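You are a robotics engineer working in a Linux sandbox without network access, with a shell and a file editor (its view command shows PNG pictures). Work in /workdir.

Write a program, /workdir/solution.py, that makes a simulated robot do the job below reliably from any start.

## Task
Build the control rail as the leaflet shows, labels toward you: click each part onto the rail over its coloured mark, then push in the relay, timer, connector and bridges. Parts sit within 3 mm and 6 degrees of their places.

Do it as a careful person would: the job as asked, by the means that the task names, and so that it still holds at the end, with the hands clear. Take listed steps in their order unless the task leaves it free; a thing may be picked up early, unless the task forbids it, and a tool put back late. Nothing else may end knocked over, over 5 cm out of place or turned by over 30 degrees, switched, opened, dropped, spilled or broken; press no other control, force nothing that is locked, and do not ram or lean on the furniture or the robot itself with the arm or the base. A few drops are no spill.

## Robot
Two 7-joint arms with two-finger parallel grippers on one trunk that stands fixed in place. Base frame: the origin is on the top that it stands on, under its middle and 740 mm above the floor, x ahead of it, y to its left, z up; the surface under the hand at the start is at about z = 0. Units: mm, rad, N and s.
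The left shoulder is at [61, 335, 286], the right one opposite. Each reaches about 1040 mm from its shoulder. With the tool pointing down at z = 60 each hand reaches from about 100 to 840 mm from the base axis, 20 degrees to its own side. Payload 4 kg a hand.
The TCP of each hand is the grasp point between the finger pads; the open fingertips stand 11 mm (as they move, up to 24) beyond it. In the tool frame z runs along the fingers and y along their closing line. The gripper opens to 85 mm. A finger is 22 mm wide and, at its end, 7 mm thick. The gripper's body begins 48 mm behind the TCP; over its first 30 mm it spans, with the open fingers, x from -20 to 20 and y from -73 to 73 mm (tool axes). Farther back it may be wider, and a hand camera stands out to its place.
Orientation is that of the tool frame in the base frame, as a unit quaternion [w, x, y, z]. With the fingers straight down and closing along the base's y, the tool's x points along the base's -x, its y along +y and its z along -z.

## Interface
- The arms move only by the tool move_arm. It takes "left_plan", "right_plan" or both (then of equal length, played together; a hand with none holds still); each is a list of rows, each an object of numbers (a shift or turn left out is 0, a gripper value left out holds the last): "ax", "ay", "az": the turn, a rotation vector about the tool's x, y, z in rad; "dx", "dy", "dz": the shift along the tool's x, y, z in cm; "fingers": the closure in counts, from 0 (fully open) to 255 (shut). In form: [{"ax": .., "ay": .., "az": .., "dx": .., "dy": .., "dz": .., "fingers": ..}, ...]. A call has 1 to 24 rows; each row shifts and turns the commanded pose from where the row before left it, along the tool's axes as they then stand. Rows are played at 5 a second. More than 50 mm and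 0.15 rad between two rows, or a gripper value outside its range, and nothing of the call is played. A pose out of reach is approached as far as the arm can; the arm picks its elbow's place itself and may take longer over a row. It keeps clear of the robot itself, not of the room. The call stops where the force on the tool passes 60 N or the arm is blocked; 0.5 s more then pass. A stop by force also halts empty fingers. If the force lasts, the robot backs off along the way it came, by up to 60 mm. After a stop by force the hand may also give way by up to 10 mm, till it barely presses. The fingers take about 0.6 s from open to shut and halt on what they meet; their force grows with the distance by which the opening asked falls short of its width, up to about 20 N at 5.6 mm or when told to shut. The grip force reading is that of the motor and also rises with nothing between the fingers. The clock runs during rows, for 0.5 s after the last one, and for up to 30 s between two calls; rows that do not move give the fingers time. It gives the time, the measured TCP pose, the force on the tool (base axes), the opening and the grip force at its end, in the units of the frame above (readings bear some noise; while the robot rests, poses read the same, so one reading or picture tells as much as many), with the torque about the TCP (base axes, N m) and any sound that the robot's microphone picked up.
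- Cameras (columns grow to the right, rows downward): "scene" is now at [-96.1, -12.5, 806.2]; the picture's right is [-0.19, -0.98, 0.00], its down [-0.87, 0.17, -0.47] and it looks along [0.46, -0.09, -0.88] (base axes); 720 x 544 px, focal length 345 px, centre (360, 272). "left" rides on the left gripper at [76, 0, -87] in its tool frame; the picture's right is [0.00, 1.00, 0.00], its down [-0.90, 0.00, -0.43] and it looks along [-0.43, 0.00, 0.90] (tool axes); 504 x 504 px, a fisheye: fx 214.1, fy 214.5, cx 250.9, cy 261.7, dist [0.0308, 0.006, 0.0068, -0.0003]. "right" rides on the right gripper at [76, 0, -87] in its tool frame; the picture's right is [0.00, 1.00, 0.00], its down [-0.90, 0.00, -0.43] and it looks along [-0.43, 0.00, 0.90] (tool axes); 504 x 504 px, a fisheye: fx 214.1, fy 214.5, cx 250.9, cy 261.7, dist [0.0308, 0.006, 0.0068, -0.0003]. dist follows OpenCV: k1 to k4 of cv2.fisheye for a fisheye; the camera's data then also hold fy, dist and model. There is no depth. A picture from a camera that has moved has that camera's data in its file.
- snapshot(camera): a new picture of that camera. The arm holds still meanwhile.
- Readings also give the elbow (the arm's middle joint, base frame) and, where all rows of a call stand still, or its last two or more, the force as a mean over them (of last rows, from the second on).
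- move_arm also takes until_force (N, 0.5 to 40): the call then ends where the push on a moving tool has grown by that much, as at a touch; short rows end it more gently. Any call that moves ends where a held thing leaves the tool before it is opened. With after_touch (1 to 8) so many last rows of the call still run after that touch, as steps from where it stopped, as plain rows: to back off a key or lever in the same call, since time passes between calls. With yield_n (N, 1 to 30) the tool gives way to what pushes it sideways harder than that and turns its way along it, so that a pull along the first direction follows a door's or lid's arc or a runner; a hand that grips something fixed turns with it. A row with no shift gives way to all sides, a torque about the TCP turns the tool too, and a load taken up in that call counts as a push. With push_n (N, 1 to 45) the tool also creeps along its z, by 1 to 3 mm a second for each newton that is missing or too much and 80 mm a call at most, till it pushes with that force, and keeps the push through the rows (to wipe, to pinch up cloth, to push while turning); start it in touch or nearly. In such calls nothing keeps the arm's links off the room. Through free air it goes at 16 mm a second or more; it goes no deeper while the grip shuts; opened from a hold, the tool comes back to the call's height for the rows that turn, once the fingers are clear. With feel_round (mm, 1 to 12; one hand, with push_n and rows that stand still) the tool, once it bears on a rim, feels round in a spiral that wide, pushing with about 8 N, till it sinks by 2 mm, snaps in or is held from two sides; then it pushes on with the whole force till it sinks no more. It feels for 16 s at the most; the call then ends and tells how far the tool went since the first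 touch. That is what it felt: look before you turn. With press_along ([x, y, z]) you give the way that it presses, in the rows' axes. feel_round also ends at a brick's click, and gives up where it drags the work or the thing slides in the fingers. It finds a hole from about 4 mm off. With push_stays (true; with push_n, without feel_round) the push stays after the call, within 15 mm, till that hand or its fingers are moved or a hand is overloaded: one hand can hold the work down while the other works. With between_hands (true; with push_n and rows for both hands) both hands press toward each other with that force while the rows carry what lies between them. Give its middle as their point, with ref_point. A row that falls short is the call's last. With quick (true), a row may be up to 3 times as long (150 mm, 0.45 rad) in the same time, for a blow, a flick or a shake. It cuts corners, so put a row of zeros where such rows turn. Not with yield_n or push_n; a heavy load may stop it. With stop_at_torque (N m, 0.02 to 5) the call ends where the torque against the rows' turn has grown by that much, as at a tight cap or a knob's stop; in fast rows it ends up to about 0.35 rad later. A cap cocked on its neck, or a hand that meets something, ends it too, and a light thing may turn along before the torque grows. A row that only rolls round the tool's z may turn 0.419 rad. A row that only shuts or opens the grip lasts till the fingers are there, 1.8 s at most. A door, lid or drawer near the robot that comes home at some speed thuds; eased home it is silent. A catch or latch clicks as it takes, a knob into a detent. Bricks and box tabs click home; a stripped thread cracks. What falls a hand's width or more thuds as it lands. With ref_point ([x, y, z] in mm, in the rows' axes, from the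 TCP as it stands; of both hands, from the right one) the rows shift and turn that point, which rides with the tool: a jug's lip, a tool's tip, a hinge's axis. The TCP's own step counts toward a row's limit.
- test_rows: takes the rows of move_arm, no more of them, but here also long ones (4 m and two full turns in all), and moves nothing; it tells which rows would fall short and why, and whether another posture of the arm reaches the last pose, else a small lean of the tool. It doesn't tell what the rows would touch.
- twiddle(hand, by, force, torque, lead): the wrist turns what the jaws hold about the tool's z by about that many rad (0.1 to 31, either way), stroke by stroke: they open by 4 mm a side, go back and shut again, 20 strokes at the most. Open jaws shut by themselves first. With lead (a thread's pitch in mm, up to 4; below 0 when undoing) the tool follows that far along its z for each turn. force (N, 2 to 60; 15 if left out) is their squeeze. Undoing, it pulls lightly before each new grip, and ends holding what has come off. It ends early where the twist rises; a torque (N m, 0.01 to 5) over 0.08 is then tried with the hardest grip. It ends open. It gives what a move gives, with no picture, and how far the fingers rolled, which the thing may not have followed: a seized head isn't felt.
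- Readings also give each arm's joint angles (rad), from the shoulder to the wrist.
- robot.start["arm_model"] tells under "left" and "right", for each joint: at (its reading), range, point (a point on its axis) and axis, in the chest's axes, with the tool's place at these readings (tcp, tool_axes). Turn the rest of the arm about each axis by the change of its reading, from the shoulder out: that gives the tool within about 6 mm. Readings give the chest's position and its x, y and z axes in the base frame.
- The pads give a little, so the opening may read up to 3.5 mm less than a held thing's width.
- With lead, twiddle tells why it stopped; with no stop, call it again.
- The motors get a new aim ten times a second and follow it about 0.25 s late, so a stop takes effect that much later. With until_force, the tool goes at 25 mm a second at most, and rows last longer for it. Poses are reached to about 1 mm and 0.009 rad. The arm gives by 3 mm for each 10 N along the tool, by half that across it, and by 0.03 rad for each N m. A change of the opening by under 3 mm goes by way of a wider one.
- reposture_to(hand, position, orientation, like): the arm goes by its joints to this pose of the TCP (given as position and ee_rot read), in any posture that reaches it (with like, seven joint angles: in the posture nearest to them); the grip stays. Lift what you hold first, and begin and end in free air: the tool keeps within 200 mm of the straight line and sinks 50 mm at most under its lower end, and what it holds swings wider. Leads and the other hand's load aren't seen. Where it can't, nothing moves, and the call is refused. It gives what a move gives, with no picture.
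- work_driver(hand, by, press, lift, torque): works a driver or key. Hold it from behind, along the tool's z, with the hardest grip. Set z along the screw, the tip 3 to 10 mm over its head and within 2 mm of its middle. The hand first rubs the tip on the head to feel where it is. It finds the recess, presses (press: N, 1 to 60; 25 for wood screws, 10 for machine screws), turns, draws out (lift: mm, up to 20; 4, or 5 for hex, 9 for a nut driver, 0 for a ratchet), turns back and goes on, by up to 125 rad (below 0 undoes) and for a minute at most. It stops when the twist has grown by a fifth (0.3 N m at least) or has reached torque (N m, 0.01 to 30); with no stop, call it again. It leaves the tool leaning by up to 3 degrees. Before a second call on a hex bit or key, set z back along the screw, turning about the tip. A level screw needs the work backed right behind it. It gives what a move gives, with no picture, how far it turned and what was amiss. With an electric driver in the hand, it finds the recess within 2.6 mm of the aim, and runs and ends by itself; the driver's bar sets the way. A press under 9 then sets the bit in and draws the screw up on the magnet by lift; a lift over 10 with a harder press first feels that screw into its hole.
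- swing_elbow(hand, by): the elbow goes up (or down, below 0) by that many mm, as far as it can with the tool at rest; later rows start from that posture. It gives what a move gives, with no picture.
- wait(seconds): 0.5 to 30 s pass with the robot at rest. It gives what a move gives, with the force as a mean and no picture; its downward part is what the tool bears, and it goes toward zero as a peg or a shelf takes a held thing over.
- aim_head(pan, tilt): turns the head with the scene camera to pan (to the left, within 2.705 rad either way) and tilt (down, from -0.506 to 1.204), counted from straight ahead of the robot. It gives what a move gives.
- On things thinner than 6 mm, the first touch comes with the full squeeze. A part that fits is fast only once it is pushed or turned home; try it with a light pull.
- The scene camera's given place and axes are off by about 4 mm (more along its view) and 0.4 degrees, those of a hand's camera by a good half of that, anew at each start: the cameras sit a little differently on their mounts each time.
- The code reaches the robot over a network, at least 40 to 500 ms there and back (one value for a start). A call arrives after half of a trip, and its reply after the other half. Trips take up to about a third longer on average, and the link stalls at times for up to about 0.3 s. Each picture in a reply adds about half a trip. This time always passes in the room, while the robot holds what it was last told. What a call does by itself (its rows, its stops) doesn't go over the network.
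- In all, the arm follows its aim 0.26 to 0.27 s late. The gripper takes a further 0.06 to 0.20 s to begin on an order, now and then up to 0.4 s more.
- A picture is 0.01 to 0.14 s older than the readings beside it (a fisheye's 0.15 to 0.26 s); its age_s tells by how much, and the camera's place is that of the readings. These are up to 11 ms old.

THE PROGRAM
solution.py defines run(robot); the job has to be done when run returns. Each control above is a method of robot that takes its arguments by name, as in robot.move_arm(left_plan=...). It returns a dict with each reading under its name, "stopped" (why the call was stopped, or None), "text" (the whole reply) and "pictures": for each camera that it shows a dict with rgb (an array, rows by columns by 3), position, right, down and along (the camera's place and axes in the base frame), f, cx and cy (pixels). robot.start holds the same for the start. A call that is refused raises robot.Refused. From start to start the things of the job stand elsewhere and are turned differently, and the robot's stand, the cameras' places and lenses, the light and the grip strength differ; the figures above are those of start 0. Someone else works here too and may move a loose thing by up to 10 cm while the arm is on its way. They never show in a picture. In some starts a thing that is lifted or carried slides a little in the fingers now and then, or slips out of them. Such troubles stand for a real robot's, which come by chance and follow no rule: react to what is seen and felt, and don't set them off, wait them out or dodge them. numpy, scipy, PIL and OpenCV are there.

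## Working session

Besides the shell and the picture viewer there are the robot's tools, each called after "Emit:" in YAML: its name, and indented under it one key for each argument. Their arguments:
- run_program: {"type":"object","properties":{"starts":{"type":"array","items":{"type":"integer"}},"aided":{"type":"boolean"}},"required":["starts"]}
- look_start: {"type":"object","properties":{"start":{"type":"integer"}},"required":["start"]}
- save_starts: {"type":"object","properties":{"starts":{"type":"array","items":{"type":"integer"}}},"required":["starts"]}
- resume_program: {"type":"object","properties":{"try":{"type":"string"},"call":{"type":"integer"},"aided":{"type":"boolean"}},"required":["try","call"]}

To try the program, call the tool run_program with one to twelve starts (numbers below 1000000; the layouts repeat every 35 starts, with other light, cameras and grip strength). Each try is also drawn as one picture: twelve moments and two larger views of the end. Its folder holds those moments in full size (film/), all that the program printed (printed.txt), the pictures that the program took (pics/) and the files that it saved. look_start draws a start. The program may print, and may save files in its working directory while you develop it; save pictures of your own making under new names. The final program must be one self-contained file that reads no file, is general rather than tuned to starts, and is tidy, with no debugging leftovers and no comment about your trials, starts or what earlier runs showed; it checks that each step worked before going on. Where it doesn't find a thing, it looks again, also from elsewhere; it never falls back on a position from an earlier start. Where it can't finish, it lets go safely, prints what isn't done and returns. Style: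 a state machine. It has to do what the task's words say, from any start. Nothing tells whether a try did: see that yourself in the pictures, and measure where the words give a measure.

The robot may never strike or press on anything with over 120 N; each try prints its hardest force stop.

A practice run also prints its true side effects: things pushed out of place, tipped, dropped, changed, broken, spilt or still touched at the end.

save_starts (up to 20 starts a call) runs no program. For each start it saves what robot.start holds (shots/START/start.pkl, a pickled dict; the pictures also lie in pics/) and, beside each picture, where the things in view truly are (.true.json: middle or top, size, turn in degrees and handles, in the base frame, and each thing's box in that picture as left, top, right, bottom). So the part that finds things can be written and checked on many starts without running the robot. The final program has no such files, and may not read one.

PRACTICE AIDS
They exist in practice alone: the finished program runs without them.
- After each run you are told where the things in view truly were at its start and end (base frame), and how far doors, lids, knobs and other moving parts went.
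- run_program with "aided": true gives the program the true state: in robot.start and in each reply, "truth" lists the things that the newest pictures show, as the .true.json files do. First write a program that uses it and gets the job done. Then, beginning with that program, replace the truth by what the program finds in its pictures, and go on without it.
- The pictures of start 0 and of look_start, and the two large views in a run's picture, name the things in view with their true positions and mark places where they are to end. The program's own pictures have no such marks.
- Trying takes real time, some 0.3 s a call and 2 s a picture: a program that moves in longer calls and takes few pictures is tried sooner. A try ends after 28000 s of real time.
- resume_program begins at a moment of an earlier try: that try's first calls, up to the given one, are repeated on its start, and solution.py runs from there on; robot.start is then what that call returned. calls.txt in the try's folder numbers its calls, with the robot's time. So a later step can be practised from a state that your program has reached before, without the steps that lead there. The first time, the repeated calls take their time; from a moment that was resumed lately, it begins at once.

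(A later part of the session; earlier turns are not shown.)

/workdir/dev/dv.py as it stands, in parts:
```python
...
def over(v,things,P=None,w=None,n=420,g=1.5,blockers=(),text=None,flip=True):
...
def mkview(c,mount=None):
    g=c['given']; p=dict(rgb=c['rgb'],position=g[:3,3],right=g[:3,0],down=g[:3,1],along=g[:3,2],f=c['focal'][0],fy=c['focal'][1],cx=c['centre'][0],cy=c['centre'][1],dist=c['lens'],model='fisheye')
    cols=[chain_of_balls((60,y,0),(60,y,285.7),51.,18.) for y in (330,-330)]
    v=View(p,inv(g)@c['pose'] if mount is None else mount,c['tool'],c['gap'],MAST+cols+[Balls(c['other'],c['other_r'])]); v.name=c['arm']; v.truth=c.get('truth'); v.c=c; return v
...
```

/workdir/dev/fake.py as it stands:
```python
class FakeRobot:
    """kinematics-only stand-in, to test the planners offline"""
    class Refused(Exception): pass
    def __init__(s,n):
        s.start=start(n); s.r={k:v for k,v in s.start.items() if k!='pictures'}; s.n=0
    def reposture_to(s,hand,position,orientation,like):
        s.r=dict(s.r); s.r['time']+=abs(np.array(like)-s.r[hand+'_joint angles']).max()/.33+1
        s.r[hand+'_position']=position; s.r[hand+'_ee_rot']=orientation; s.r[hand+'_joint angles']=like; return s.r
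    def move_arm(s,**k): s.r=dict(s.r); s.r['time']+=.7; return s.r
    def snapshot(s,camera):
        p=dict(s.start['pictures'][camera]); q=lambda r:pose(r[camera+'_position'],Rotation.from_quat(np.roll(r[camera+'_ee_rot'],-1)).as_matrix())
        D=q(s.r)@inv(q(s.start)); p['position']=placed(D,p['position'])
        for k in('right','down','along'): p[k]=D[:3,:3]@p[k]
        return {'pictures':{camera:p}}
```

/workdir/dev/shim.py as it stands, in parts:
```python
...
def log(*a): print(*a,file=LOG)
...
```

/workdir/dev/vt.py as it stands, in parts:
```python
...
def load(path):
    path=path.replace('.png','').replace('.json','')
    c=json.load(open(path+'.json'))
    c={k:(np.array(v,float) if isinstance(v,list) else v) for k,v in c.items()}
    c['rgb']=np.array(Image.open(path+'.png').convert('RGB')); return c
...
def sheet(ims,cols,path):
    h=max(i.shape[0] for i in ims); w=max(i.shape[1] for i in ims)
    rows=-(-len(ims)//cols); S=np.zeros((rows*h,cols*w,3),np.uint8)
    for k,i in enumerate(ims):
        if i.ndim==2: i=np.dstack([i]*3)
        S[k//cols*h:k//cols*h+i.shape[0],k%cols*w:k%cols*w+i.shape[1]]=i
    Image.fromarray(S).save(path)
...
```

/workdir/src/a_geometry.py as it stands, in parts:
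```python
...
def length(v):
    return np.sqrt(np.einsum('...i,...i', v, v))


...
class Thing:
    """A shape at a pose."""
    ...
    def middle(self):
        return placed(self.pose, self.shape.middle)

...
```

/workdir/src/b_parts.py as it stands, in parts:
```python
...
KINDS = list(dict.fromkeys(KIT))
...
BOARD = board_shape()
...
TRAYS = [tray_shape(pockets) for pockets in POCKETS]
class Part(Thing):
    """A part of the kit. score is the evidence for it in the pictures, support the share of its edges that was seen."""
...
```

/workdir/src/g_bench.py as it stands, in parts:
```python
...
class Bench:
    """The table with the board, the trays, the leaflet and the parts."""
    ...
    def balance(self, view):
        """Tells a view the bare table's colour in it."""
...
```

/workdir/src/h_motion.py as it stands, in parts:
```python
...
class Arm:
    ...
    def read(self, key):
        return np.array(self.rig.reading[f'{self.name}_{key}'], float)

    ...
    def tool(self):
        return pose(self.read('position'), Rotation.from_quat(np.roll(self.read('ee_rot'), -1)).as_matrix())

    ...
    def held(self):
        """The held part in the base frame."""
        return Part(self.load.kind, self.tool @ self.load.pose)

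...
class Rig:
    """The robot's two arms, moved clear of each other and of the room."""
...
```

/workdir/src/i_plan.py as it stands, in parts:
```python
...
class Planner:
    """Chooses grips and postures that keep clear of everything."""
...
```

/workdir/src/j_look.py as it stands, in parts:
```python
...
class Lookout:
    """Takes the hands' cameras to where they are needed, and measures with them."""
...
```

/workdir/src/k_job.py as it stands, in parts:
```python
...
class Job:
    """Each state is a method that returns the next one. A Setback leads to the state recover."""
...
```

View /workdir/runs/011_start0/film.png

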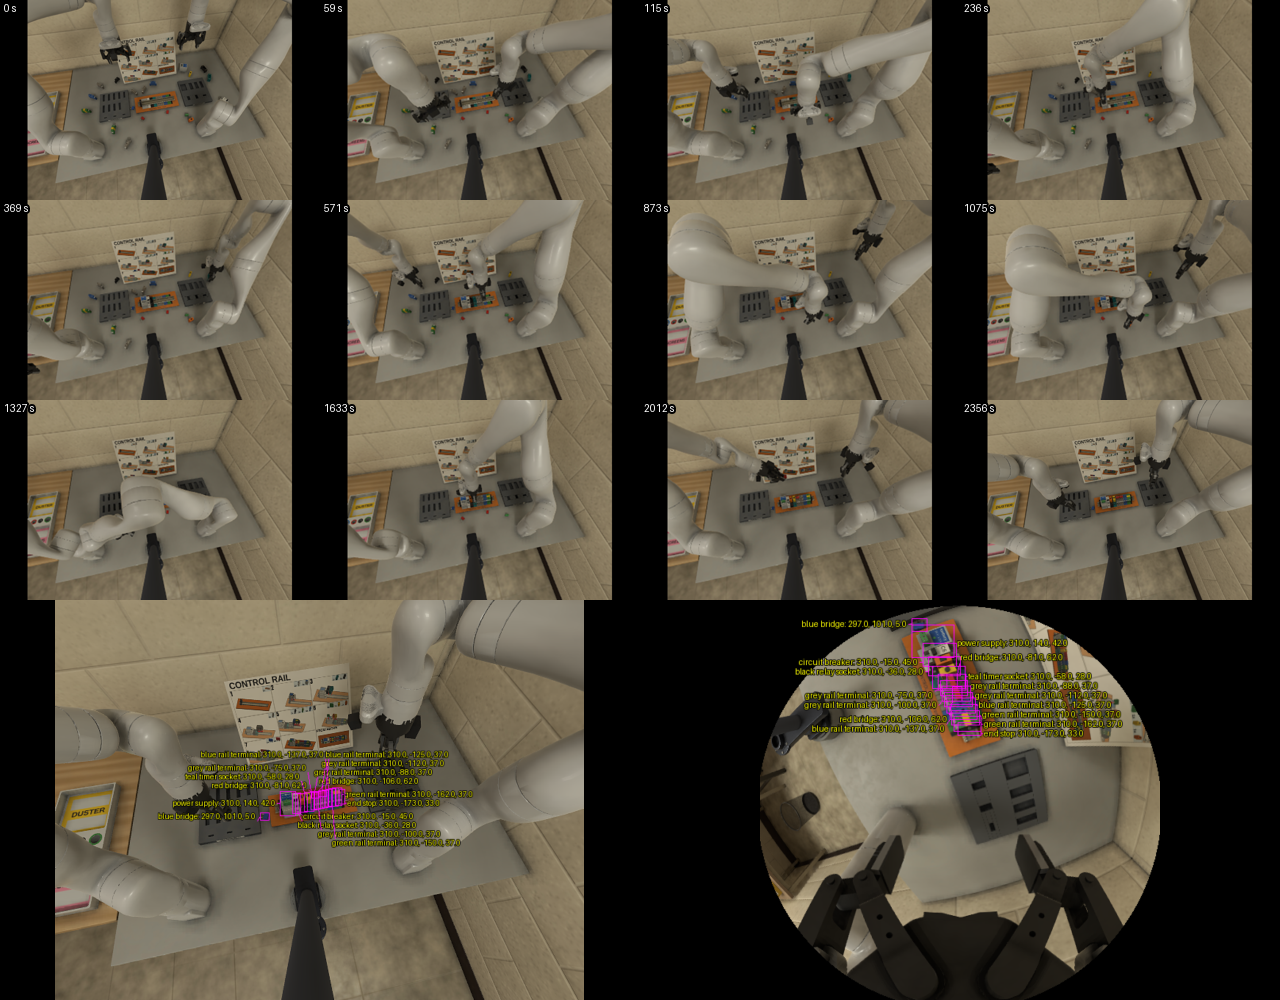

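```bash
cd /workdir/runs/011_start0; head -32 printed.txt; ls | head -20; du -sh .; df -h /workdir | tail -1; awk '/^plan power/,/^plan breaker/' log.txt | cut -c1-190
```

```text
power supply right True 4.0 [-0.   0.3  1.2]
   verify [-0.16  0.03 -0.  ] -0.5 0.66
breaker right True 3.5 [0.9 0.7 3.4]
   verify [0.11 0.18 0.  ] 0.0 0.59
black socket right True 12.3 [0.  0.  1.5]
   verify [ 0.05  0.14 -0.  ] 0.1 0.53
teal socket right True 13.0 [-0.1 -0.9 -0.8]
   verify [0.83 0.03 0.  ] 0.1 0.65
grey terminal right True 4.9 [ 0.2 -0.1 -1. ]
   verify [-0.66  0.15  0.  ] -0.2 0.55
grey terminal right True 8.2 [0.  0.1 0.4]
   verify [ 0.05  0.21 -0.  ] -0.8 0.41
grey terminal right True 11.3 [ 0.  -2.2  0.8]
   verify [-0.25  0.04  0.  ] 0.9 0.44
grey terminal left True 5.3 [-0.3  1.  -0.9]
   verify [ 0.28 -0.04  0.  ] 0.6 0.58
blue terminal left True 6.1 [-0.2  1.2 -0.8]
   verify [-0.3  -0.14  0.  ] -0.3 0.68
blue terminal left True 4.5 [-0.1  0.7 -1.3]
   verify [ 0.15 -0.13  0.  ] 0.0 0.63
green terminal right True 7.2 [-0.  -0.2 -0.9]
   verify [-0.2   0.04 -0.  ] -1.1 0.52
green terminal left True 5.0 [-0.4  2.3 -1.6]
   verify [-0.03 -0.21  0.  ] -0.3 0.61
end stop left True 6.4 [0.  0.2 1.5]
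   verify [-0.06  0.18  0.  ] -0.1 0.6
relay left False 19.8 [ 0.2 -1.9  3. ]
Setback (insert, call 590, view 101): the relay did not go in
Setback (recover, call 591, view 101): the left hand did not get to [310. -39.  96.]: it fell short
relay left True 6.5 [-0.  -0.5  0.8]
   verify [ 0.7   0.06 -0.  ] -0.2 0.58
timer right False 19.8 [0.8 0.6 3.5]
calls.txt
film
film.png
log.txt
pics
printed.txt
s0072.pkl
s0085.pkl
s0105.pkl
s0118.pkl
s0122.pkl
s0141.pkl
s0155.pkl
s0176.pkl
s0187.pkl
s0209.pkl
s0221.pkl
s0242.pkl
s0252.pkl
s0273.pkl
153M	.
/dev/vda        252G  2.5G   79G   4% /
plan power supply cpu 37
approach power supply cpu 37
   73 190s repo r   [ 559.  -338.7  108.9] F [0.2 1.5 0. ] g 85.1 0.0 
   74 191s move r 1x[0.0 0.0 0.0]  [ 558.9 -338.8  108.7] F [0.9 0.3 0.2] g 85.1 0.1 
   view 24 right
grasp power supply cpu 38
   PICK [ 559. -339.   28.] up 0 right carry tip [-0.  0. 32.] w 56 71 lean 0 cost 2.0 seen 0.58 308
   76 194s move r 1x[-0.5 -0.1 29.8] f42 {'until_force': 8} [ 557.2 -337.7   78.8] F [ 0.1 -0.3  0.2] g 71.4 0.1 
   77 195s move r 1x[1.2 0.3 -0.1]  [ 558.6 -339.3   79.4] F [0.2 0.3 0.2] g 71.4 0.0 
   78 197s move r 9x[-0.3 -0.7 24.5] {'until_force': 6} [ 559.9 -338.4   55. ] F [-0.4 -0.9  0.8] g 70.6 0.0 
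   79 198s move r 1x[-1.3 0.6 3.1]  [ 558.2 -338.6   51.1] F [ 0.  -0.4 -0.4] g 71.2 0.0 
   80 199s move r 1x[0.2 -0.1 -0.6]  [ 558.7 -338.7   52.7] F [ 0.   0.  -0.1] g 71.2 0.0 
   81 200s move r 1x[-0.2 -0.1 0.6]  [ 558.3 -338.6   51.4] F [ 0.   0.2 -0.3] g 71.2 0.1 
   82 202s move r 1x[0.0 0.0 0.0] f255  [ 558.5 -338.4   51.6] F [ 0.4 -0.5  0.2] g 56.1 20.0 
   view 25 right
   84 204s move r 3x[-0.0 0.0 -20.0]  [ 557.8 -337.9   71.9] F [ 0.7  0.5 -0.6] g 56.1 19.8 
   85 206s move r 5x[0.8 0.4 -78.4]  [ 558.  -338.5  149.9] F [-0.2  0.2 -1.4] g 56.1 20.2 
carry power supply cpu 38
   86 210s repo r   [309.2  12.1 150. ] F [ 0.4  1.  -0.7] g 56.1 19.5 
   87 211s move r 1x[0.0 0.0 0.0]  [309.6  11.8 149.7] F [-0.3 -0.7 -1.9] g 56.1 20.4 
   view 26 right
insert power supply cpu 38
   89 216s move r 4x[-4.1 0.5 68.8] {'until_force': 6} [309.1   6.7  80.8] F [-0.3 -1.5 -1.6] g 56.1 19.7 
   view 27 right
   91 217s move r 1x[3.8 0.9 3.5]  [310.8  10.3  77.3] F [-0.5 -1.  -0.8] g 56.1 19.5 
   92 219s move r 3x[0.0 0.0 0.0]  [311.   10.3  77.6] F [-0.3  0.8 -0.4] g 56.1 19.8 
   93 220s move r 3x[1.0 -1.0 2.0]  [309.8  10.8  75.9] F [ 0.1  0.2 -1.2] g 56.1 20.2 
   94 222s move r 3x[0.5 0.2 2.0]  [310.1  11.7  73.8] F [ 0.7 -0.5 -1.7] g 56.1 19.3 
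   95 223s move r 3x[-0.4 -0.1 2.0]  [310.3  11.4  71.5] F [-0.1 -0.3 -1. ] g 56.1 19.8 
   96 224s move r 3x[-0.1 -0.3 2.0]  [310.   11.7  69.7] F [ 0.6  0.4 -0.6] g 56.1 19.4 
   97 226s move r 3x[-0.4 0.0 2.0]  [310.1  11.   67.6] F [-0.1  0.3 -0.7] g 56.1 20.0 
   98 227s move r 3x[0.3 -0.1 2.0]  [309.8  11.   66.3] F [-1.3  0.2  0.9] g 56.1 19.8 
   99 229s move r 3x[0.3 0.2 2.0]  [310.   11.6  65.5] F [-0.5  1.   3.6] g 56.1 19.7 heard: snap
   100 230s move r 1x[0.0 0.0 -0.8]  [310.   11.6  65.5] F [0.  1.  3.2] g 56.1 19.8 
   101 232s move r 1x[0.0 0.0 0.0] f69  [310.   11.6  65.5] F [-0.9 -0.3 -0.4] g 62.4 0.1 
   102 233s move r 3x[0.2 0.0 -20.0]  [309.9  11.5  84.5] F [-0.1 -0.3 -0.7] g 62.4 0.0 
   103 235s move r 3x[0.4 0.1 -32.1]  [309.   10.8 116.6] F [-0.5 -0.5  0.5] g 62.4 0.1 
verify breaker cpu 38
   104 236s move r 1x[0.0 0.0 0.0] f0  [309.1  11.  116.7] F [ 0.4 -0.7 -0.2] g 85.2 0.0 
   view 28 right
plan breaker cpu 38
```

```bash
cd /workdir/runs/011_start0; L(){ awk -v a=$1 -v b=$2 '{ if ($1 ~ /^[0-9]+$/) n=$1; if (n>=a && n<=b) print }' log.txt | cut -c1-170 | sed 's/  */ /g'; }; L 576 592; echo; L 684 698; echo; L 884 892; grep -A1 -B1 REFUSED log.txt | cut -c1-150 | head -20
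```

```text
 576 1025s move l 3x[2.1 -0.7 2.2] [310.8 -39.5 92.8] F [ 0.3 -5.2 1.7] g 28.7 19.4 
 577 1026s move l 3x[1.9 -0.7 2.2] [310.1 -39.2 92. ] F [ 0.8 -8.2 2.3] g 28.7 19.6 
 578 1028s move l 3x[-0.1 -0.0 2.0] [309.6 -39.1 90.3] F [ 1. -8.4 1. ] g 28.7 19.6 
 579 1029s move l 3x[1.5 0.5 2.1] [309.4 -39. 88.9] F [ 0.5 -12.1 1.6] g 28.7 19.8 
 580 1030s move l 3x[1.4 0.7 2.1] [309.9 -39.2 87.8] F [ -0.4 -12.7 4.4] g 28.7 19.5 
 581 1032s move l 3x[-0.2 -0.0 2.0] [310.1 -39.1 86. ] F [ -0.3 -13.9 2.3] g 28.7 20.1 
 582 1033s move l 3x[-0.2 -0.0 2.0] [310.3 -38.9 83.9] F [ -0.3 -12.4 3.4] g 28.7 19.7 
 583 1035s move l 3x[-0.2 -0.0 2.0] [310.4 -39.2 81.7] F [ 0.3 -11.8 2.8] g 28.7 19.5 
 584 1036s move l 3x[-0.2 -0.0 2.0] [310.5 -39.2 79.8] F [ -0.3 -12.1 3.8] g 28.7 19.7 
 585 1038s move l 3x[-0.2 -0.0 2.0] [310.2 -39.2 77.9] F [ -0.3 -12.8 3.4] g 28.7 19.8 
 586 1039s move l 3x[-0.2 -0.0 2.0] [310.3 -39. 76.7] F [ -1. -11.8 5.6] g 28.7 19.4 
 587 1040s move l 3x[-0.2 -0.0 2.0] [310.2 -39. 76.4] F [ -1.6 -11. 8.1] g 28.7 20.0 
 588 1042s move l 3x[-0.2 -0.0 2.0] [310.2 -39.3 76.1] F [-1.8 -9.8 12.7] g 28.7 19.9 
 589 1043s move l 3x[-0.2 -0.0 2.0] [310.2 -39.3 76. ] F [ -1.7 -10.1 15.9] g 28.7 20.2 
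 590 1045s move l 3x[-0.2 -0.0 2.0] [310.3 -39.3 75.9] F [-2.4 -8. 19.9] g 28.7 19.6 
SETBACK the relay did not go in
recover relay cpu 80
 591 1046s move l 3x[1.7 0.0 -19.9] [309.6 -37.3 83.1] F [ 0.3 -11.6 -4.7] g 28.7 19.9 
SETBACK the left hand did not get to [310. -39. 96.]: it fell short
recover relay cpu 80
 592 1048s move l 3x[1.6 -0.0 -19.9] [310. -36.8 102.8] F [ 0.5 -10.6 -5. ] g 28.7 19.5 

 684 1191s move r 3x[0.0 0.0 0.0] [310.8 -54.8 93.7] F [0. 0.2 0.8] g 29.4 19.7 
 685 1193s move r 3x[0.8 -0.8 2.0] [309.9 -53.9 92.6] F [ 0.9 -1.3 0.1] g 29.4 20.1 
 686 1194s move r 3x[-0.1 0.1 2.0] [310.3 -53.6 92. ] F [ 0.5 -1.2 1.9] g 29.4 20.3 
 687 1196s move r 3x[-0.4 -0.3 2.0] [309.7 -53.9 88. ] F [-0.3 -0.4 -0.4] g 29.4 19.5 
 688 1197s move r 3x[-0.1 0.3 2.0] [309.8 -54.1 86. ] F [ 0.8 -0.9 -0.2] g 29.4 19.9 
 689 1198s move r 3x[0.1 0.2 2.0] [309.8 -53.9 84.6] F [-0.4 0.1 -0.2] g 29.4 19.7 
 690 1200s move r 3x[-0.1 0.2 2.0] [310.5 -54.5 82. ] F [-0.4 -0.5 0.3] g 29.4 19.9 
 691 1201s move r 3x[0.5 -0.5 2.0] [309.6 -54. 80. ] F [ 0.3 0.5 -0.5] g 29.4 19.5 
 692 1203s move r 3x[-0.0 0.4 2.0] [309.8 -54.3 78.6] F [ 0.3 -0.4 0.3] g 29.4 19.3 
 693 1204s move r 3x[0.3 0.2 2.0] [310.3 -53.8 77.8] F [-1.8 -2. 2.9] g 29.4 19.6 
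 694 1206s move r 3x[0.0 0.0 2.0] [310.5 -53.5 77.6] F [-0.3 -1.5 6.9] g 29.4 19.9 
 695 1207s move r 3x[-0.0 -0.0 2.0] [310.7 -53.1 77.5] F [-1.5 -2.4 11.5] g 29.4 20.0 
 696 1208s move r 3x[-0.0 -0.0 2.0] [310.7 -53.3 77.3] F [-2.3 -2.7 15.7] g 29.4 19.7 
 697 1210s move r 3x[-0.0 -0.0 2.0] [310.8 -53.4 77.2] F [-2.8 -3. 20.6] g 29.4 20.1 
SETBACK the timer did not go in
recover timer cpu 88
 698 1211s move r 3x[0.1 -0.0 -20.0] [310.7 -53.4 88.5] F [ 0.7 -0.4 -1.2] g 28.9 19.9 
SETBACK the right hand did not get to [311. -53. 97.]: it fell short
recover timer cpu 88

 884 1552s move r 3x[0.0 0.0 0.0] [311.3 -57.6 88.3] F [-0.1 0.2 -0.1] g 28.8 20.1 
 885 1553s move r 3x[-0.3 -1.2 2.0] [310. -58.4 86.3] F [ 0.3 0.8 -0.3] g 28.8 20.0 
 886 1555s move r 3x[0.5 0.1 2.0] [310.3 -57.8 84.6] F [-1. -0.1 -1. ] g 28.8 19.8 
 887 1556s move r 3x[-0.1 -0.2 2.0] [310.2 -57.4 83.5] F [-0.2 0.2 0.3] g 28.8 19.8 
 888 1558s move r 3x[-0.5 -0.1 2.0] [310.2 -57.7 83. ] F [-0.5 0.5 3.7] g 28.8 19.2 
 889 1559s move r 3x[0.1 -0.0 2.0] [310.2 -57.7 83. ] F [-1.6 0.6 9.1] g 28.8 19.8 
 890 1560s move r 3x[0.1 -0.0 2.0] [310.1 -57.6 82.8] F [-2.1 -0.2 14.7] g 28.8 19.8 
 891 1562s move r 3x[0.1 -0.0 2.0] [310.1 -57.6 82.8] F [-1.2 -1.3 17.3] g 28.8 20.5 
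 892 1563s move r 3x[0.1 -0.0 2.0] [310.1 -57.5 82.7] F [-1.8 -1.6 23.3] g 28.8 19.8 
SETBACK the timer did not go in
recover timer cpu 123
   786 1371s repo r   [361.4 257.7 311.2] F [-0.7  0.6  0.1] g 16.1 20.0 
   REFUSED reposture_to right [275. 194. 419.] it found no way there; nothing moved
SETBACK reposture_to was refused: it found no way there; nothing moved
--
set_down timer cpu 102
   REFUSED reposture_to right [149. 130. 224.] it found no way there; nothing moved
SETBACK reposture_to was refused: it found no way there; nothing moved
--
set_down timer cpu 115
   REFUSED reposture_to right [497. 137. 196.] it found no way there; nothing moved
SETBACK reposture_to was refused: it found no way there; nothing moved
--
   843 1482s repo r   [366.3 266.  313.3] F [0.3 0.2 0.6] g 16.1 20.0 
   REFUSED reposture_to right [260. 221. 432.] it found no way there; nothing moved
SETBACK reposture_to was refused: it found no way there; nothing moved
--
set_down timer cpu 116
   REFUSED reposture_to right [623. -13. 919.] it found no way there; nothing moved
SETBACK reposture_to was refused: it found no way there; nothing moved
```

```bash
cd /workdir; cat >> dev/dv.py <<'E'
BY={k.name:k for k in KINDS}
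def mkpart(x):
    p=Part(BY[x['kind']],x['pose']); p.score,p.support=x['score'],x['support']; return p
def mkbench(d):
    b=Bench(d['table'],Thing(BOARD,d['board']),[Thing(TRAYS[k],T) for k,T in d['trays']],d['leaflet'])
    b.loose,b.fitted,b.leads=[[mkpart(x) for x in d[k]] for k in('loose','fitted','leads')]; return b
def rdir(r): return r if '/' in str(r) else sorted(glob.glob('/workdir/runs/%s*'%r))[-1]
def rview(r,n):
    c=pickle.load(open(rdir(r)+'/v%03d.pkl'%n,'rb')); c['rgb']=cv2.imdecode(c['jpg'],1); v=mkview(c); v.bench=b=mkbench(c['job']); b.balance(v); v.state=c['state']
    x=c['job']['arms'][c['arm']]['load']; v.load=x and mkpart(x); v.held=x and Part(v.load.kind,v.tool@v.load.pose); return v
def rstate(r,n):
    d=pickle.load(open(rdir(r)+'/s%04d.pkl'%n,'rb')); b=mkbench(d); exec(open('/workdir/dev/fake.py').read(),globals()); rb=FakeRobot(0); rig=Rig(rb); rig.room=b.tall; rig.reading=rb.r
    for a in rig.arms:
        x=d['arms'][a.name]; a.load=x['load'] and mkpart(x['load']); a.width=x['width']; rb.r[a.name+'_joint angles']=x['joints']; rb.r[a.name+'_position']=x['tool'][:3,3]; rb.r[a.name+'_finger_gap']=x['gap']; rb.r[a.name+'_ee_rot']=np.roll(Rotation.from_matrix(x['tool'][:3,:3]).as_quat(),1)
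    j=Job(rb); j.rig=rig; j.bench=b; j.planner=Planner(rig,b); j.lookout=Lookout(rig,b); j.arm=[a for a in rig.arms if a.name==d['arm']][0] if d['arm'] else None; return j
E
cat > dev/L <<'E'
#!/bin/bash
# L run a b
awk -v a=$2 -v b=$3 '{ if ($1 ~ /^[0-9]+$/) n=$1; if (n>=a && n<=b) print }' $(ls -d /workdir/runs/$1* | tail -1)/log.txt | sed 's/  */ /g; s/until_force/uf/; s/move //' | cut -c1-${4:-150}
E
chmod +x dev/L
python - <<'E'
exec(open('/workdir/dev/dv.py').read())
ims=[]
for n in (27,47,101,117,148,163,164,182):
    v=rview('011',n); print(n,v.state,v.held.kind.name)
    ims.append(over(v,[v.held]+v.bench.fitted[-0:][:0]+[p for p in v.bench.fitted if length(p.middle-v.held.middle)<50],w=150,n=400,text=str(n)))
sheet(ims,4,'/workdir/v/a.png')
E
```

```text
27 insert power supply
47 carry grey terminal
101 insert relay
117 insert timer
148 insert timer
163 grasp red bridge
164 hand_over red bridge
182 hand_over red bridge
```

View /workdir/v/a.png

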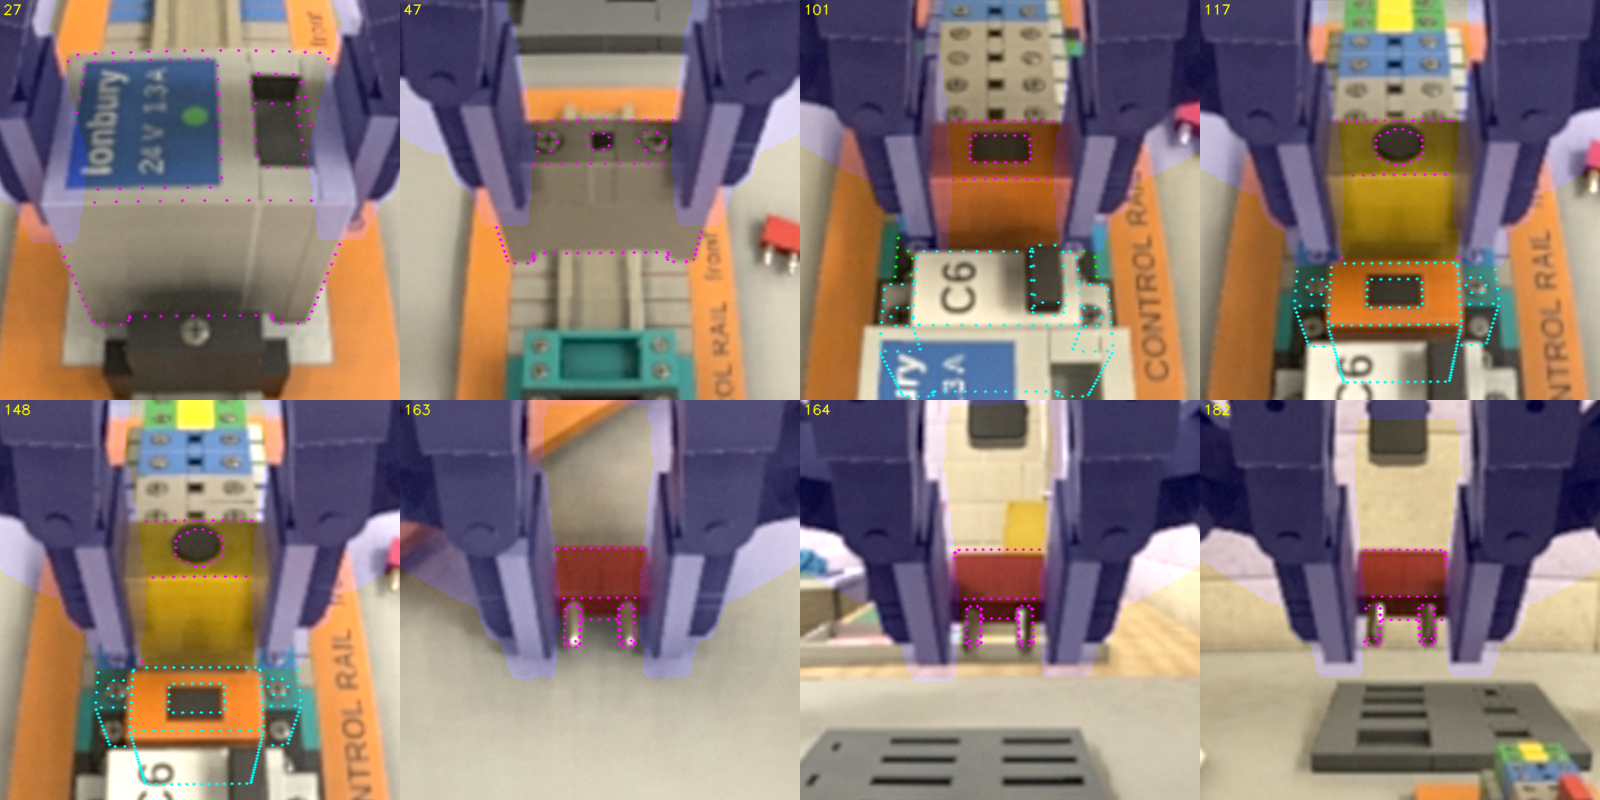

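```bash
cd /workdir; grep -n "^insert red\|^hand_over" runs/011_start0/log.txt | head; awk '/^hand_over/{n++} n==2{print}' runs/011_start0/log.txt | sed 's/  */ /g; s/until_force/uf/; s/move //' | cut -c1-130 | head -56
python - <<'E'
exec(open('/workdir/dev/dv.py').read())
last=None
for n in range(24,200):
    v=rview('011',n)
    if v.load and v.state in('grasp','carry','insert'):
        if v.state=='grasp': print(); print(n,v.name,v.load.kind.name,end=' ')
        print(v.load.middle.round(1),end=' ')
E
```

```text
1213:hand_over red bridge cpu 134
1250:hand_over red bridge cpu 138
1277:insert red bridge cpu 139
1353:hand_over red bridge cpu 149
1391:hand_over red bridge cpu 153
1427:hand_over red bridge cpu 156
1465:hand_over red bridge cpu 160
1497:insert red bridge cpu 162
hand_over red bridge cpu 138
 1025 1795s repo r [380.3 0.2 220.3] F [-0.8 -0.2 0.2] g 22.9 20.9 
 1026 1796s l 1x[0.0 0.0 0.0] f177 [261.5 415.2 302.1] F [ 0.1 -0.3 0.2] g 26.2 0.0 
 1027 1800s repo l [379.8 99.5 283.9] F [-0.3 0.3 0.8] g 26.2 0.0 
 view 169 right
 1029 1804s l 2x[-0.5 0.3 59.6] {'uf': 6} [380.9 56.7 241.8] F [-0.3 -0.5 0. ] g 26.2 0.0 
 1030 1805s l 1x[0.4 0.1 1.3] [380.9 56.1 240.8] F [0.3 0.8 0.6] g 26.2 0.1 
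 1031 1806s l 1x[0.4 -0.2 0.4] [379.5 55.1 240.5] F [-0.3 0.5 0.1] g 26.2 0.0 
 1032 1807s l 1x[-0.7 0.2 -0.4] [380.8 55.4 241.6] F [-0.5 0.8 -0.6] g 26.2 0.1 
 1033 1808s l 1x[0.3 0.7 0.4] [380.3 56.2 240.6] F [ 0.7 -1. -0.3] g 26.2 0.1 
 view 170 left
 1035 1810s l 5x[-0.1 -0.4 12.4] {'uf': 4} [379.9 46.4 232.7] F [-0.3 -0.9 0.2] g 26.2 0.0 
 1036 1811s l 1x[-0.5 0.5 1.8] [381.1 45.6 231.1] F [-0.8 0.6 -0.8] g 26.2 0.0 
 1037 1812s l 1x[0.6 -0.1 0.1] [379.7 46. 231.3] F [-0.2 0.1 -0.2] g 26.2 0.0 
 1038 1813s l 1x[-0.6 -0.2 0.5] [380.8 44.6 231.3] F [ 0. -0.2 -0.2] g 26.2 0.0 
 1039 1814s l 1x[0.3 0.5 -0.4] [380.8 46.3 230.7] F [-0.3 0.1 -0.8] g 26.2 0.1 
 1040 1815s l 1x[0.3 -0.7 0.3] [380.4 45. 230.6] F [ 0.4 -1.5 -0.6] g 26.2 0.0 
 1041 1817s l 1x[0.0 0.0 0.0] f255 [380.1 44.4 231.1] F [-1. -2.7 2.2] g 9.0 19.8 
 1042 1818s r 1x[0.0 0.0 0.0] f138 [379.8 -0.1 220.4] F [ 0.2 -0.4 0.2] g 39.1 0.0 
 1043 1820s r 5x[-0.0 0.0 -25.0] [379.9 -17.6 238.4] F [0.2 0. 0. ] g 39.1 0.0 
 view 171 right
 1045 1822s r 3x[0.0 -0.0 -70.0] [380. -67.9 287.7] F [-0.1 -0.4 0.4] g 39.1 0.1 
carry red bridge cpu 139
 1046 1826s repo r [ 278.2 -330.6 302.2] F [-0.9 0.1 0.2] g 39.1 0.0 
 1047 1830s repo l [310.8 -81.9 140.9] F [-0.4 -0.6 0. ] g 9.0 19.5 
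 1048 1831s l 1x[0.0 0.0 0.0] [310.8 -81.7 141. ] F [-0.1 -0.5 -0.2] g 9.0 19.7 
 view 172 left
insert red bridge cpu 139
 1050 1834s l 2x[1.4 -1.2 22.4] {'uf': 6} [309.2 -80. 118.2] F [-0.5 -0.2 -0.3] g 9.0 19.7 
 view 173 left
 1052 1836s l 1x[0.3 0.4 3.8] [310.4 -79.9 114.4] F [-1.5 0.3 0.3] g 9.0 19.9 
 1053 1837s l 3x[0.0 0.0 0.0] [310.2 -79.9 114.5] F [ 0. 0.2 -0.8] g 9.0 20.6 
 1054 1838s l 3x[0.2 -0.6 2.0] [309.3 -79.9 112.5] F [ 0.7 0.3 -0.1] g 9.0 20.1 
 1055 1840s l 3x[0.2 0.3 2.0] [309.4 -80. 110.3] F [-0.5 -0.3 -1. ] g 9.0 19.6 
 1056 1841s l 3x[0.3 0.2 2.0] [309.5 -79.3 108. ] F [ 0.9 -0.5 0.1] g 9.0 20.0 
 1057 1843s l 3x[-0.4 0.1 2.0] [309.6 -80.3 106.2] F [-0.7 -0.4 -0.2] g 9.0 19.4 
 1058 1844s l 3x[0.6 -0.0 2.0] [309.7 -79.3 104. ] F [ 0. -0.5 0.6] g 9.0 20.1 
 1059 1846s l 3x[-0.4 -0.1 2.0] [309.3 -80.2 102.6] F [-0.1 -0.3 0.5] g 9.0 19.4 
 1060 1847s l 3x[0.5 0.3 2.0] [309.9 -80. 100.5] F [-0.7 -1. 0.4] g 9.0 19.7 
 1061 1848s l 3x[0.3 -0.3 2.0] [309.8 -79.8 98.4] F [ 0.5 -0.5 0.8] g 9.0 20.1 
 1062 1850s l 3x[0.1 -0.2 2.0] [309.3 -79.6 96.9] F [ 0.5 -2.5 1.2] g 9.0 19.3 
 1063 1851s l 3x[0.1 -0.0 2.0] [309.3 -79.8 94.5] F [-0.6 -1.1 0.6] g 9.0 19.5 
 1064 1853s l 3x[0.1 0.3 2.0] [309.6 -79.8 94.5] F [-0.5 -1.3 2.9] g 9.0 20.4 
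 1065 1854s l 3x[0.1 0.0 2.0] [309.7 -79.8 94.4] F [-2.1 -0.8 8.1] g 9.0 20.0 
 1066 1855s l 3x[0.1 0.0 2.0] [309.9 -80.2 94.7] F [-2.4 0.5 11.5] g 9.0 20.1 
 1067 1857s l 3x[0.1 0.0 2.0] [310.1 -80.5 94.2] F [-1.4 1.3 14.3] g 9.0 19.7 
 1068 1858s l 3x[0.1 0.0 2.0] [310.2 -80.5 93.8] F [-2. 2.3 17.6] g 9.0 19.2 
 1069 1859s l 1x[-0.2 -0.0 -6.6] [310.2 -80.5 93.8] F [ 0.9 -1.5 4.9] g 9.0 19.5 
 1070 1861s l 1x[0.0 0.0 0.0] f210 [310.1 -80.3 93.7] F [ 0.5 -0.4 -1.4] g 15.1 0.0 
 1071 1862s l 3x[-0.6 -0.0 -20.0] [309.5 -78.9 111.3] F [-0.7 -0.3 0.1] g 15.1 0.0 
 1072 1864s l 2x[-1.8 0.7 -11.6] [309.8 -80.3 123.1] F [ 0.2 -0.9 -0.1] g 15.1 0.0 
verify red bridge cpu 140
 1073 1865s l 1x[0.0 0.0 0.0] f0 [310.2 -80.4 122.8] F [-0.1 -0.9 0. ] g 85.2 0.0 
 view 174 left
plan red bridge cpu 140
approach red bridge cpu 145

25 right power supply [ 0.1  0.  23.6] [ 0.2  0.3 23.9] [-0.8 -0.3 23.3] 
30 right breaker [ 3.9  0.  34.6] [ 3.3 -1.  35.1] [ 2.5  0.1 45.2] [ 2.8 -0.1 44.6] 
36 right black socket [ 1.5 -0.   9.7] [ 1.6 -0.1  9.6] [ 1.6 -0.1  9.2] 
41 right teal socket [ 2.4 -0.  10. ] [ 2.  -0.1 10.4] [ 1.6 -0.1 10.6] 
46 right grey terminal [-0.1 -0.  33.3] [-0.9  0.8 33.5] [-1.8 -0.1 34.2] 
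51 right grey terminal [ 7.2  0.  33.8] [ 6.9 -1.  34.1] [ 6.  -0.3 34.7] 
56 right grey terminal [ 7.6  0.  33.4] [ 7.1  0.4 33.9] [ 7.4  0.1 33.7] 
61 left grey terminal [-8.6  0.  33.9] [-8.8  0.6 33.2] [-9.7 -0.2 35.5] 
66 left blue terminal [-7.4  0.  33.7] [-8.1  0.1 33.5] [-8.9 -0.6 34. ] 
71 left blue terminal [-6.3  0.  33.2] [-7.   0.1 34.3] [-7.4 -0.2 33.6] 
76 right green terminal [ 6.5 -0.  33.9] [ 5.9 -0.1 35. ] [ 5.7 -0.3 34.1] 
81 left green terminal [-6.7 -0.  33.7] [-8.9  0.2 36.2] [-10.2  -0.4  36.3] 
86 left end stop [ 0.2 -0.   9. ] 
90 left end stop [ 7.7  0.  27.1] [ 7.  -0.3 27.8] [ 6.5  0.6 27.8] 
95 left relay [-2.2  0.  17.3] 
99 left relay [ 3.2 -0.  18.1] [ 4.2  0.5 15.9] [ 3.8  1.  16.1] 
106 left relay [ 2.9 -0.  18.1] [ 3.5  0.9 17.3] [ 3.4  1.3 16.2] 
111 right timer [-2.1  0.  18.1] 
115 right timer [-1.6  0.  18.3] [-2.5 -0.  19.4] [-2.8 -0.1 20.1] 
122 right timer [-2.   0.  17.5] [-3.  -0.3 18.2] 
128 right timer [-0.1 -0.  20.3] 
132 right timer [ 0.3 -0.  20.1] 
137 right timer [-0.4  0.  20.2] 
141 right timer [-0.3  0.  20.4] 
146 right timer [-1.7 -0.  18. ] [-2.9 -0.6 19.3] [-2.5 -0.4 18.7] 
153 right timer [-2.4 -0.  18.5] [-3.4 -0.1 19.8] [-3.2 -0.2 19.3] 
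158 left connector [-0.  -0.  24.9] [-0.4  1.2 25.7] [-0.2  1.1 24.9] 
163 right red bridge [-6.9 -0.  21.4] 
168 right red bridge [-7.3  0.  21.5] [ 0.1  0.  29.8] [-0.8  1.  32.8] 
176 left red bridge [ 0.  -0.  21.8] 
181 left red bridge [-7.4 -0.  21.2] 
186 left red bridge [-7.   0.  22.1] 
191 left red bridge [-6.8  0.  21.9] 
196 left red bridge [-7.9  0.  21. ] 
```

```bash
cd /workdir; grep -n "PICK\|SETB" runs/011_start0/log.txt | sed 's/  */ /g' | sed -n '13,45p' | cut -c1-140; dev/L 011 776 792
```

```text
573: PICK [550. 191. 19.] up 0 left set_down tip [-0. -0. 3.] w 10 25 lean 0 cost 4.1 seen 0.72 138
600: PICK [ 132. -127. 19.] up 0 left carry tip [ 8. 0. 22.] w 30 45 lean 0 cost 2.5 seen 0.68 169
642: PICK [ 130. -266. 18.] up 0 left set_down tip [ 0.9 -0. 9.8] w 29 44 lean 15 cost 4.2 seen 0.71 202
670: PICK [ 130. -127. 18.] up 0 left carry tip [-3. 0. 12.] w 29 44 lean 0 cost 1.9 seen 0.70 204
702:SETBACK the relay did not go in
705:SETBACK the left hand did not get to [310. -39. 96.]: it fell short
732: PICK [ 130. -128. 18.] up 0 left carry tip [-3. 0. 12.] w 29 44 lean 0 cost 1.9 seen 0.70 199
773: PICK [ 492. -378. 18.] up 0 right carry tip [ 2. -0. 12.] w 29 44 lean 0 cost 2.7 seen 0.65 189
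804: PICK [161. 113. 18.] up 0 right carry tip [ 2. -0. 12.] w 29 44 lean 0 cost 2.6 seen 0.64 189
834:SETBACK the timer did not go in
837:SETBACK the right hand did not get to [311. -53. 97.]: it fell short
864: PICK [161. 112. 18.] up 0 right carry tip [ 2. -0. 12.] w 29 44 lean 0 cost 2.6 seen 0.64 183
904: PICK [159. 114. 18.] up 180 right set_down tip [-0. -3. 21.] w 16 31 lean 45 cost 13.5 seen 0.67 176
936: PICK [161. 112. 14.] up 90 right set_down tip [-0. -3. 15.] w 16 31 lean 45 cost 5.9 seen 0.73 193
948:SETBACK reposture_to was refused: it found no way there; nothing moved
952:SETBACK reposture_to was refused: it found no way there; nothing moved
977: PICK [161. 112. 18.] up 180 right set_down tip [-0. -3. 21.] w 16 31 lean 45 cost 13.6 seen 0.70 197
1010: PICK [159. 113. 17.] up 91 right set_down tip [-0. -3. 15.] w 16 31 lean 46 cost 6.0 seen 0.75 204
1020:SETBACK reposture_to was refused: it found no way there; nothing moved
1025:SETBACK reposture_to was refused: it found no way there; nothing moved
1029:SETBACK reposture_to was refused: it found no way there; nothing moved
1059: PICK [160. 112. 18.] up 0 right carry tip [ 2. -0. 12.] w 29 44 lean 0 cost 2.7 seen 0.65 190
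1086:SETBACK the timer did not go in
1089:SETBACK the right hand did not get to [310. -57. 103.]: it fell short
1116: PICK [161. 113. 18.] up 0 right carry tip [ 2. -0. 12.] w 29 44 lean 0 cost 2.6 seen 0.64 186
1159: PICK [ 171. -252. 13.] up 0 left carry tip [ 0. 0. 13.] w 10 25 lean 0 cost 2.3 seen 0.61 93
1203: PICK [204. 42. 4.] up 90 right hand_over tip [-0. -2.5 7. ] w 23 38 lean 0 cost 4.2 seen 0.65 129
1219:SETBACK the bridge has slid in the hand
1241: PICK [178. 81. 4.] up 90 right hand_over tip [-0. -2.5 7. ] w 23 38 lean 0 cost 4.4 seen 0.63 143
1310: PICK [ 222. -127. 4.] up 90 left set_down tip [ 0. -2.5 13.5] w 27 42 lean 0 cost 4.5 seen 0.58 124
1341: PICK [177. -85. 4.] up 90 left hand_over tip [-0. -2.5 7. ] w 23 38 lean 0 cost 4.2 seen 0.61 134
1359:SETBACK the bridge has slid in the hand
1382: PICK [176. -83. 4.] up 90 left hand_over tip [-0. -2.5 7. ] w 23 38 lean 0 cost 4.4 seen 0.65 145
 776 1353s r 1x[0.0 0.0 0.0] [171.4 102. 113.6] F [-0.2 -0.5 -0.4] g 85.2 0.0 
 view 131 right
grasp timer cpu 102
 PICK [161. 112. 14.] up 90 right set_down tip [-0. -3. 15.] w 16 31 lean 45 cost 5.9 seen 0.73 193
 778 1356s r 2x[-38.1 -0.7 37.9] f162 {'uf': 8} [170.4 101.9 58.6] F [0.9 0. 0.3] g 30.6 0.1 
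 779 1357s r 1x[0.2 0.1 -1.2] [171.2 100.6 60. ] F [0.2 0.2 0.3] g 30.6 0.1 
 780 1360s r 10x[-19.7 0.4 20.6] {'uf': 6} [170.8 101.4 31.4] F [-0.4 0.2 -0.4] g 30.6 0.0 
 781 1361s r 1x[-2.2 0.1 1.9] [170.6 101.1 28.1] F [ 1.4 -0.5 1.1] g 30.6 0.2 
 782 1363s r 1x[0.0 0.0 0.0] f255 [170.7 101.2 28.2] F [ 0.1 -0.5 0.6] g 16.1 19.8 
 view 132 right
 784 1365s r 3x[14.1 -0.0 -14.2] [171.1 101.7 49.1] F [-0.3 -0.3 -0.7] g 16.1 19.8 
 785 1367s r 5x[52.2 -0.5 -52.5] [171.6 102.1 123.8] F [-0.2 0.4 -0.8] g 16.1 19.9 
set_down timer cpu 102
 786 1371s repo r [361.4 257.7 311.2] F [-0.7 0.6 0.1] g 16.1 20.0 
 REFUSED reposture_to right [275. 194. 419.] it found no way there; nothing moved
SETBACK reposture_to was refused: it found no way there; nothing moved
recover timer cpu 102
set_down timer cpu 102
 REFUSED reposture_to right [149. 130. 224.] it found no way there; nothing moved
SETBACK reposture_to was refused: it found no way there; nothing moved
recover timer cpu 103
set_down timer cpu 103
 789 1378s repo r [316.8 62.1 224.8] F [-0.3 0. -0.3] g 16.1 19.5 
 790 1381s repo r [169.3 118.8 128.7] F [0.2 0.7 0.6] g 16.1 19.5 
 791 1382s r 1x[0.0 0.0 0.0] [169.3 118.9 128.9] F [ 0. -0.8 -0.8] g 16.1 19.8 
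 view 133 right
set_down timer cpu 104
```

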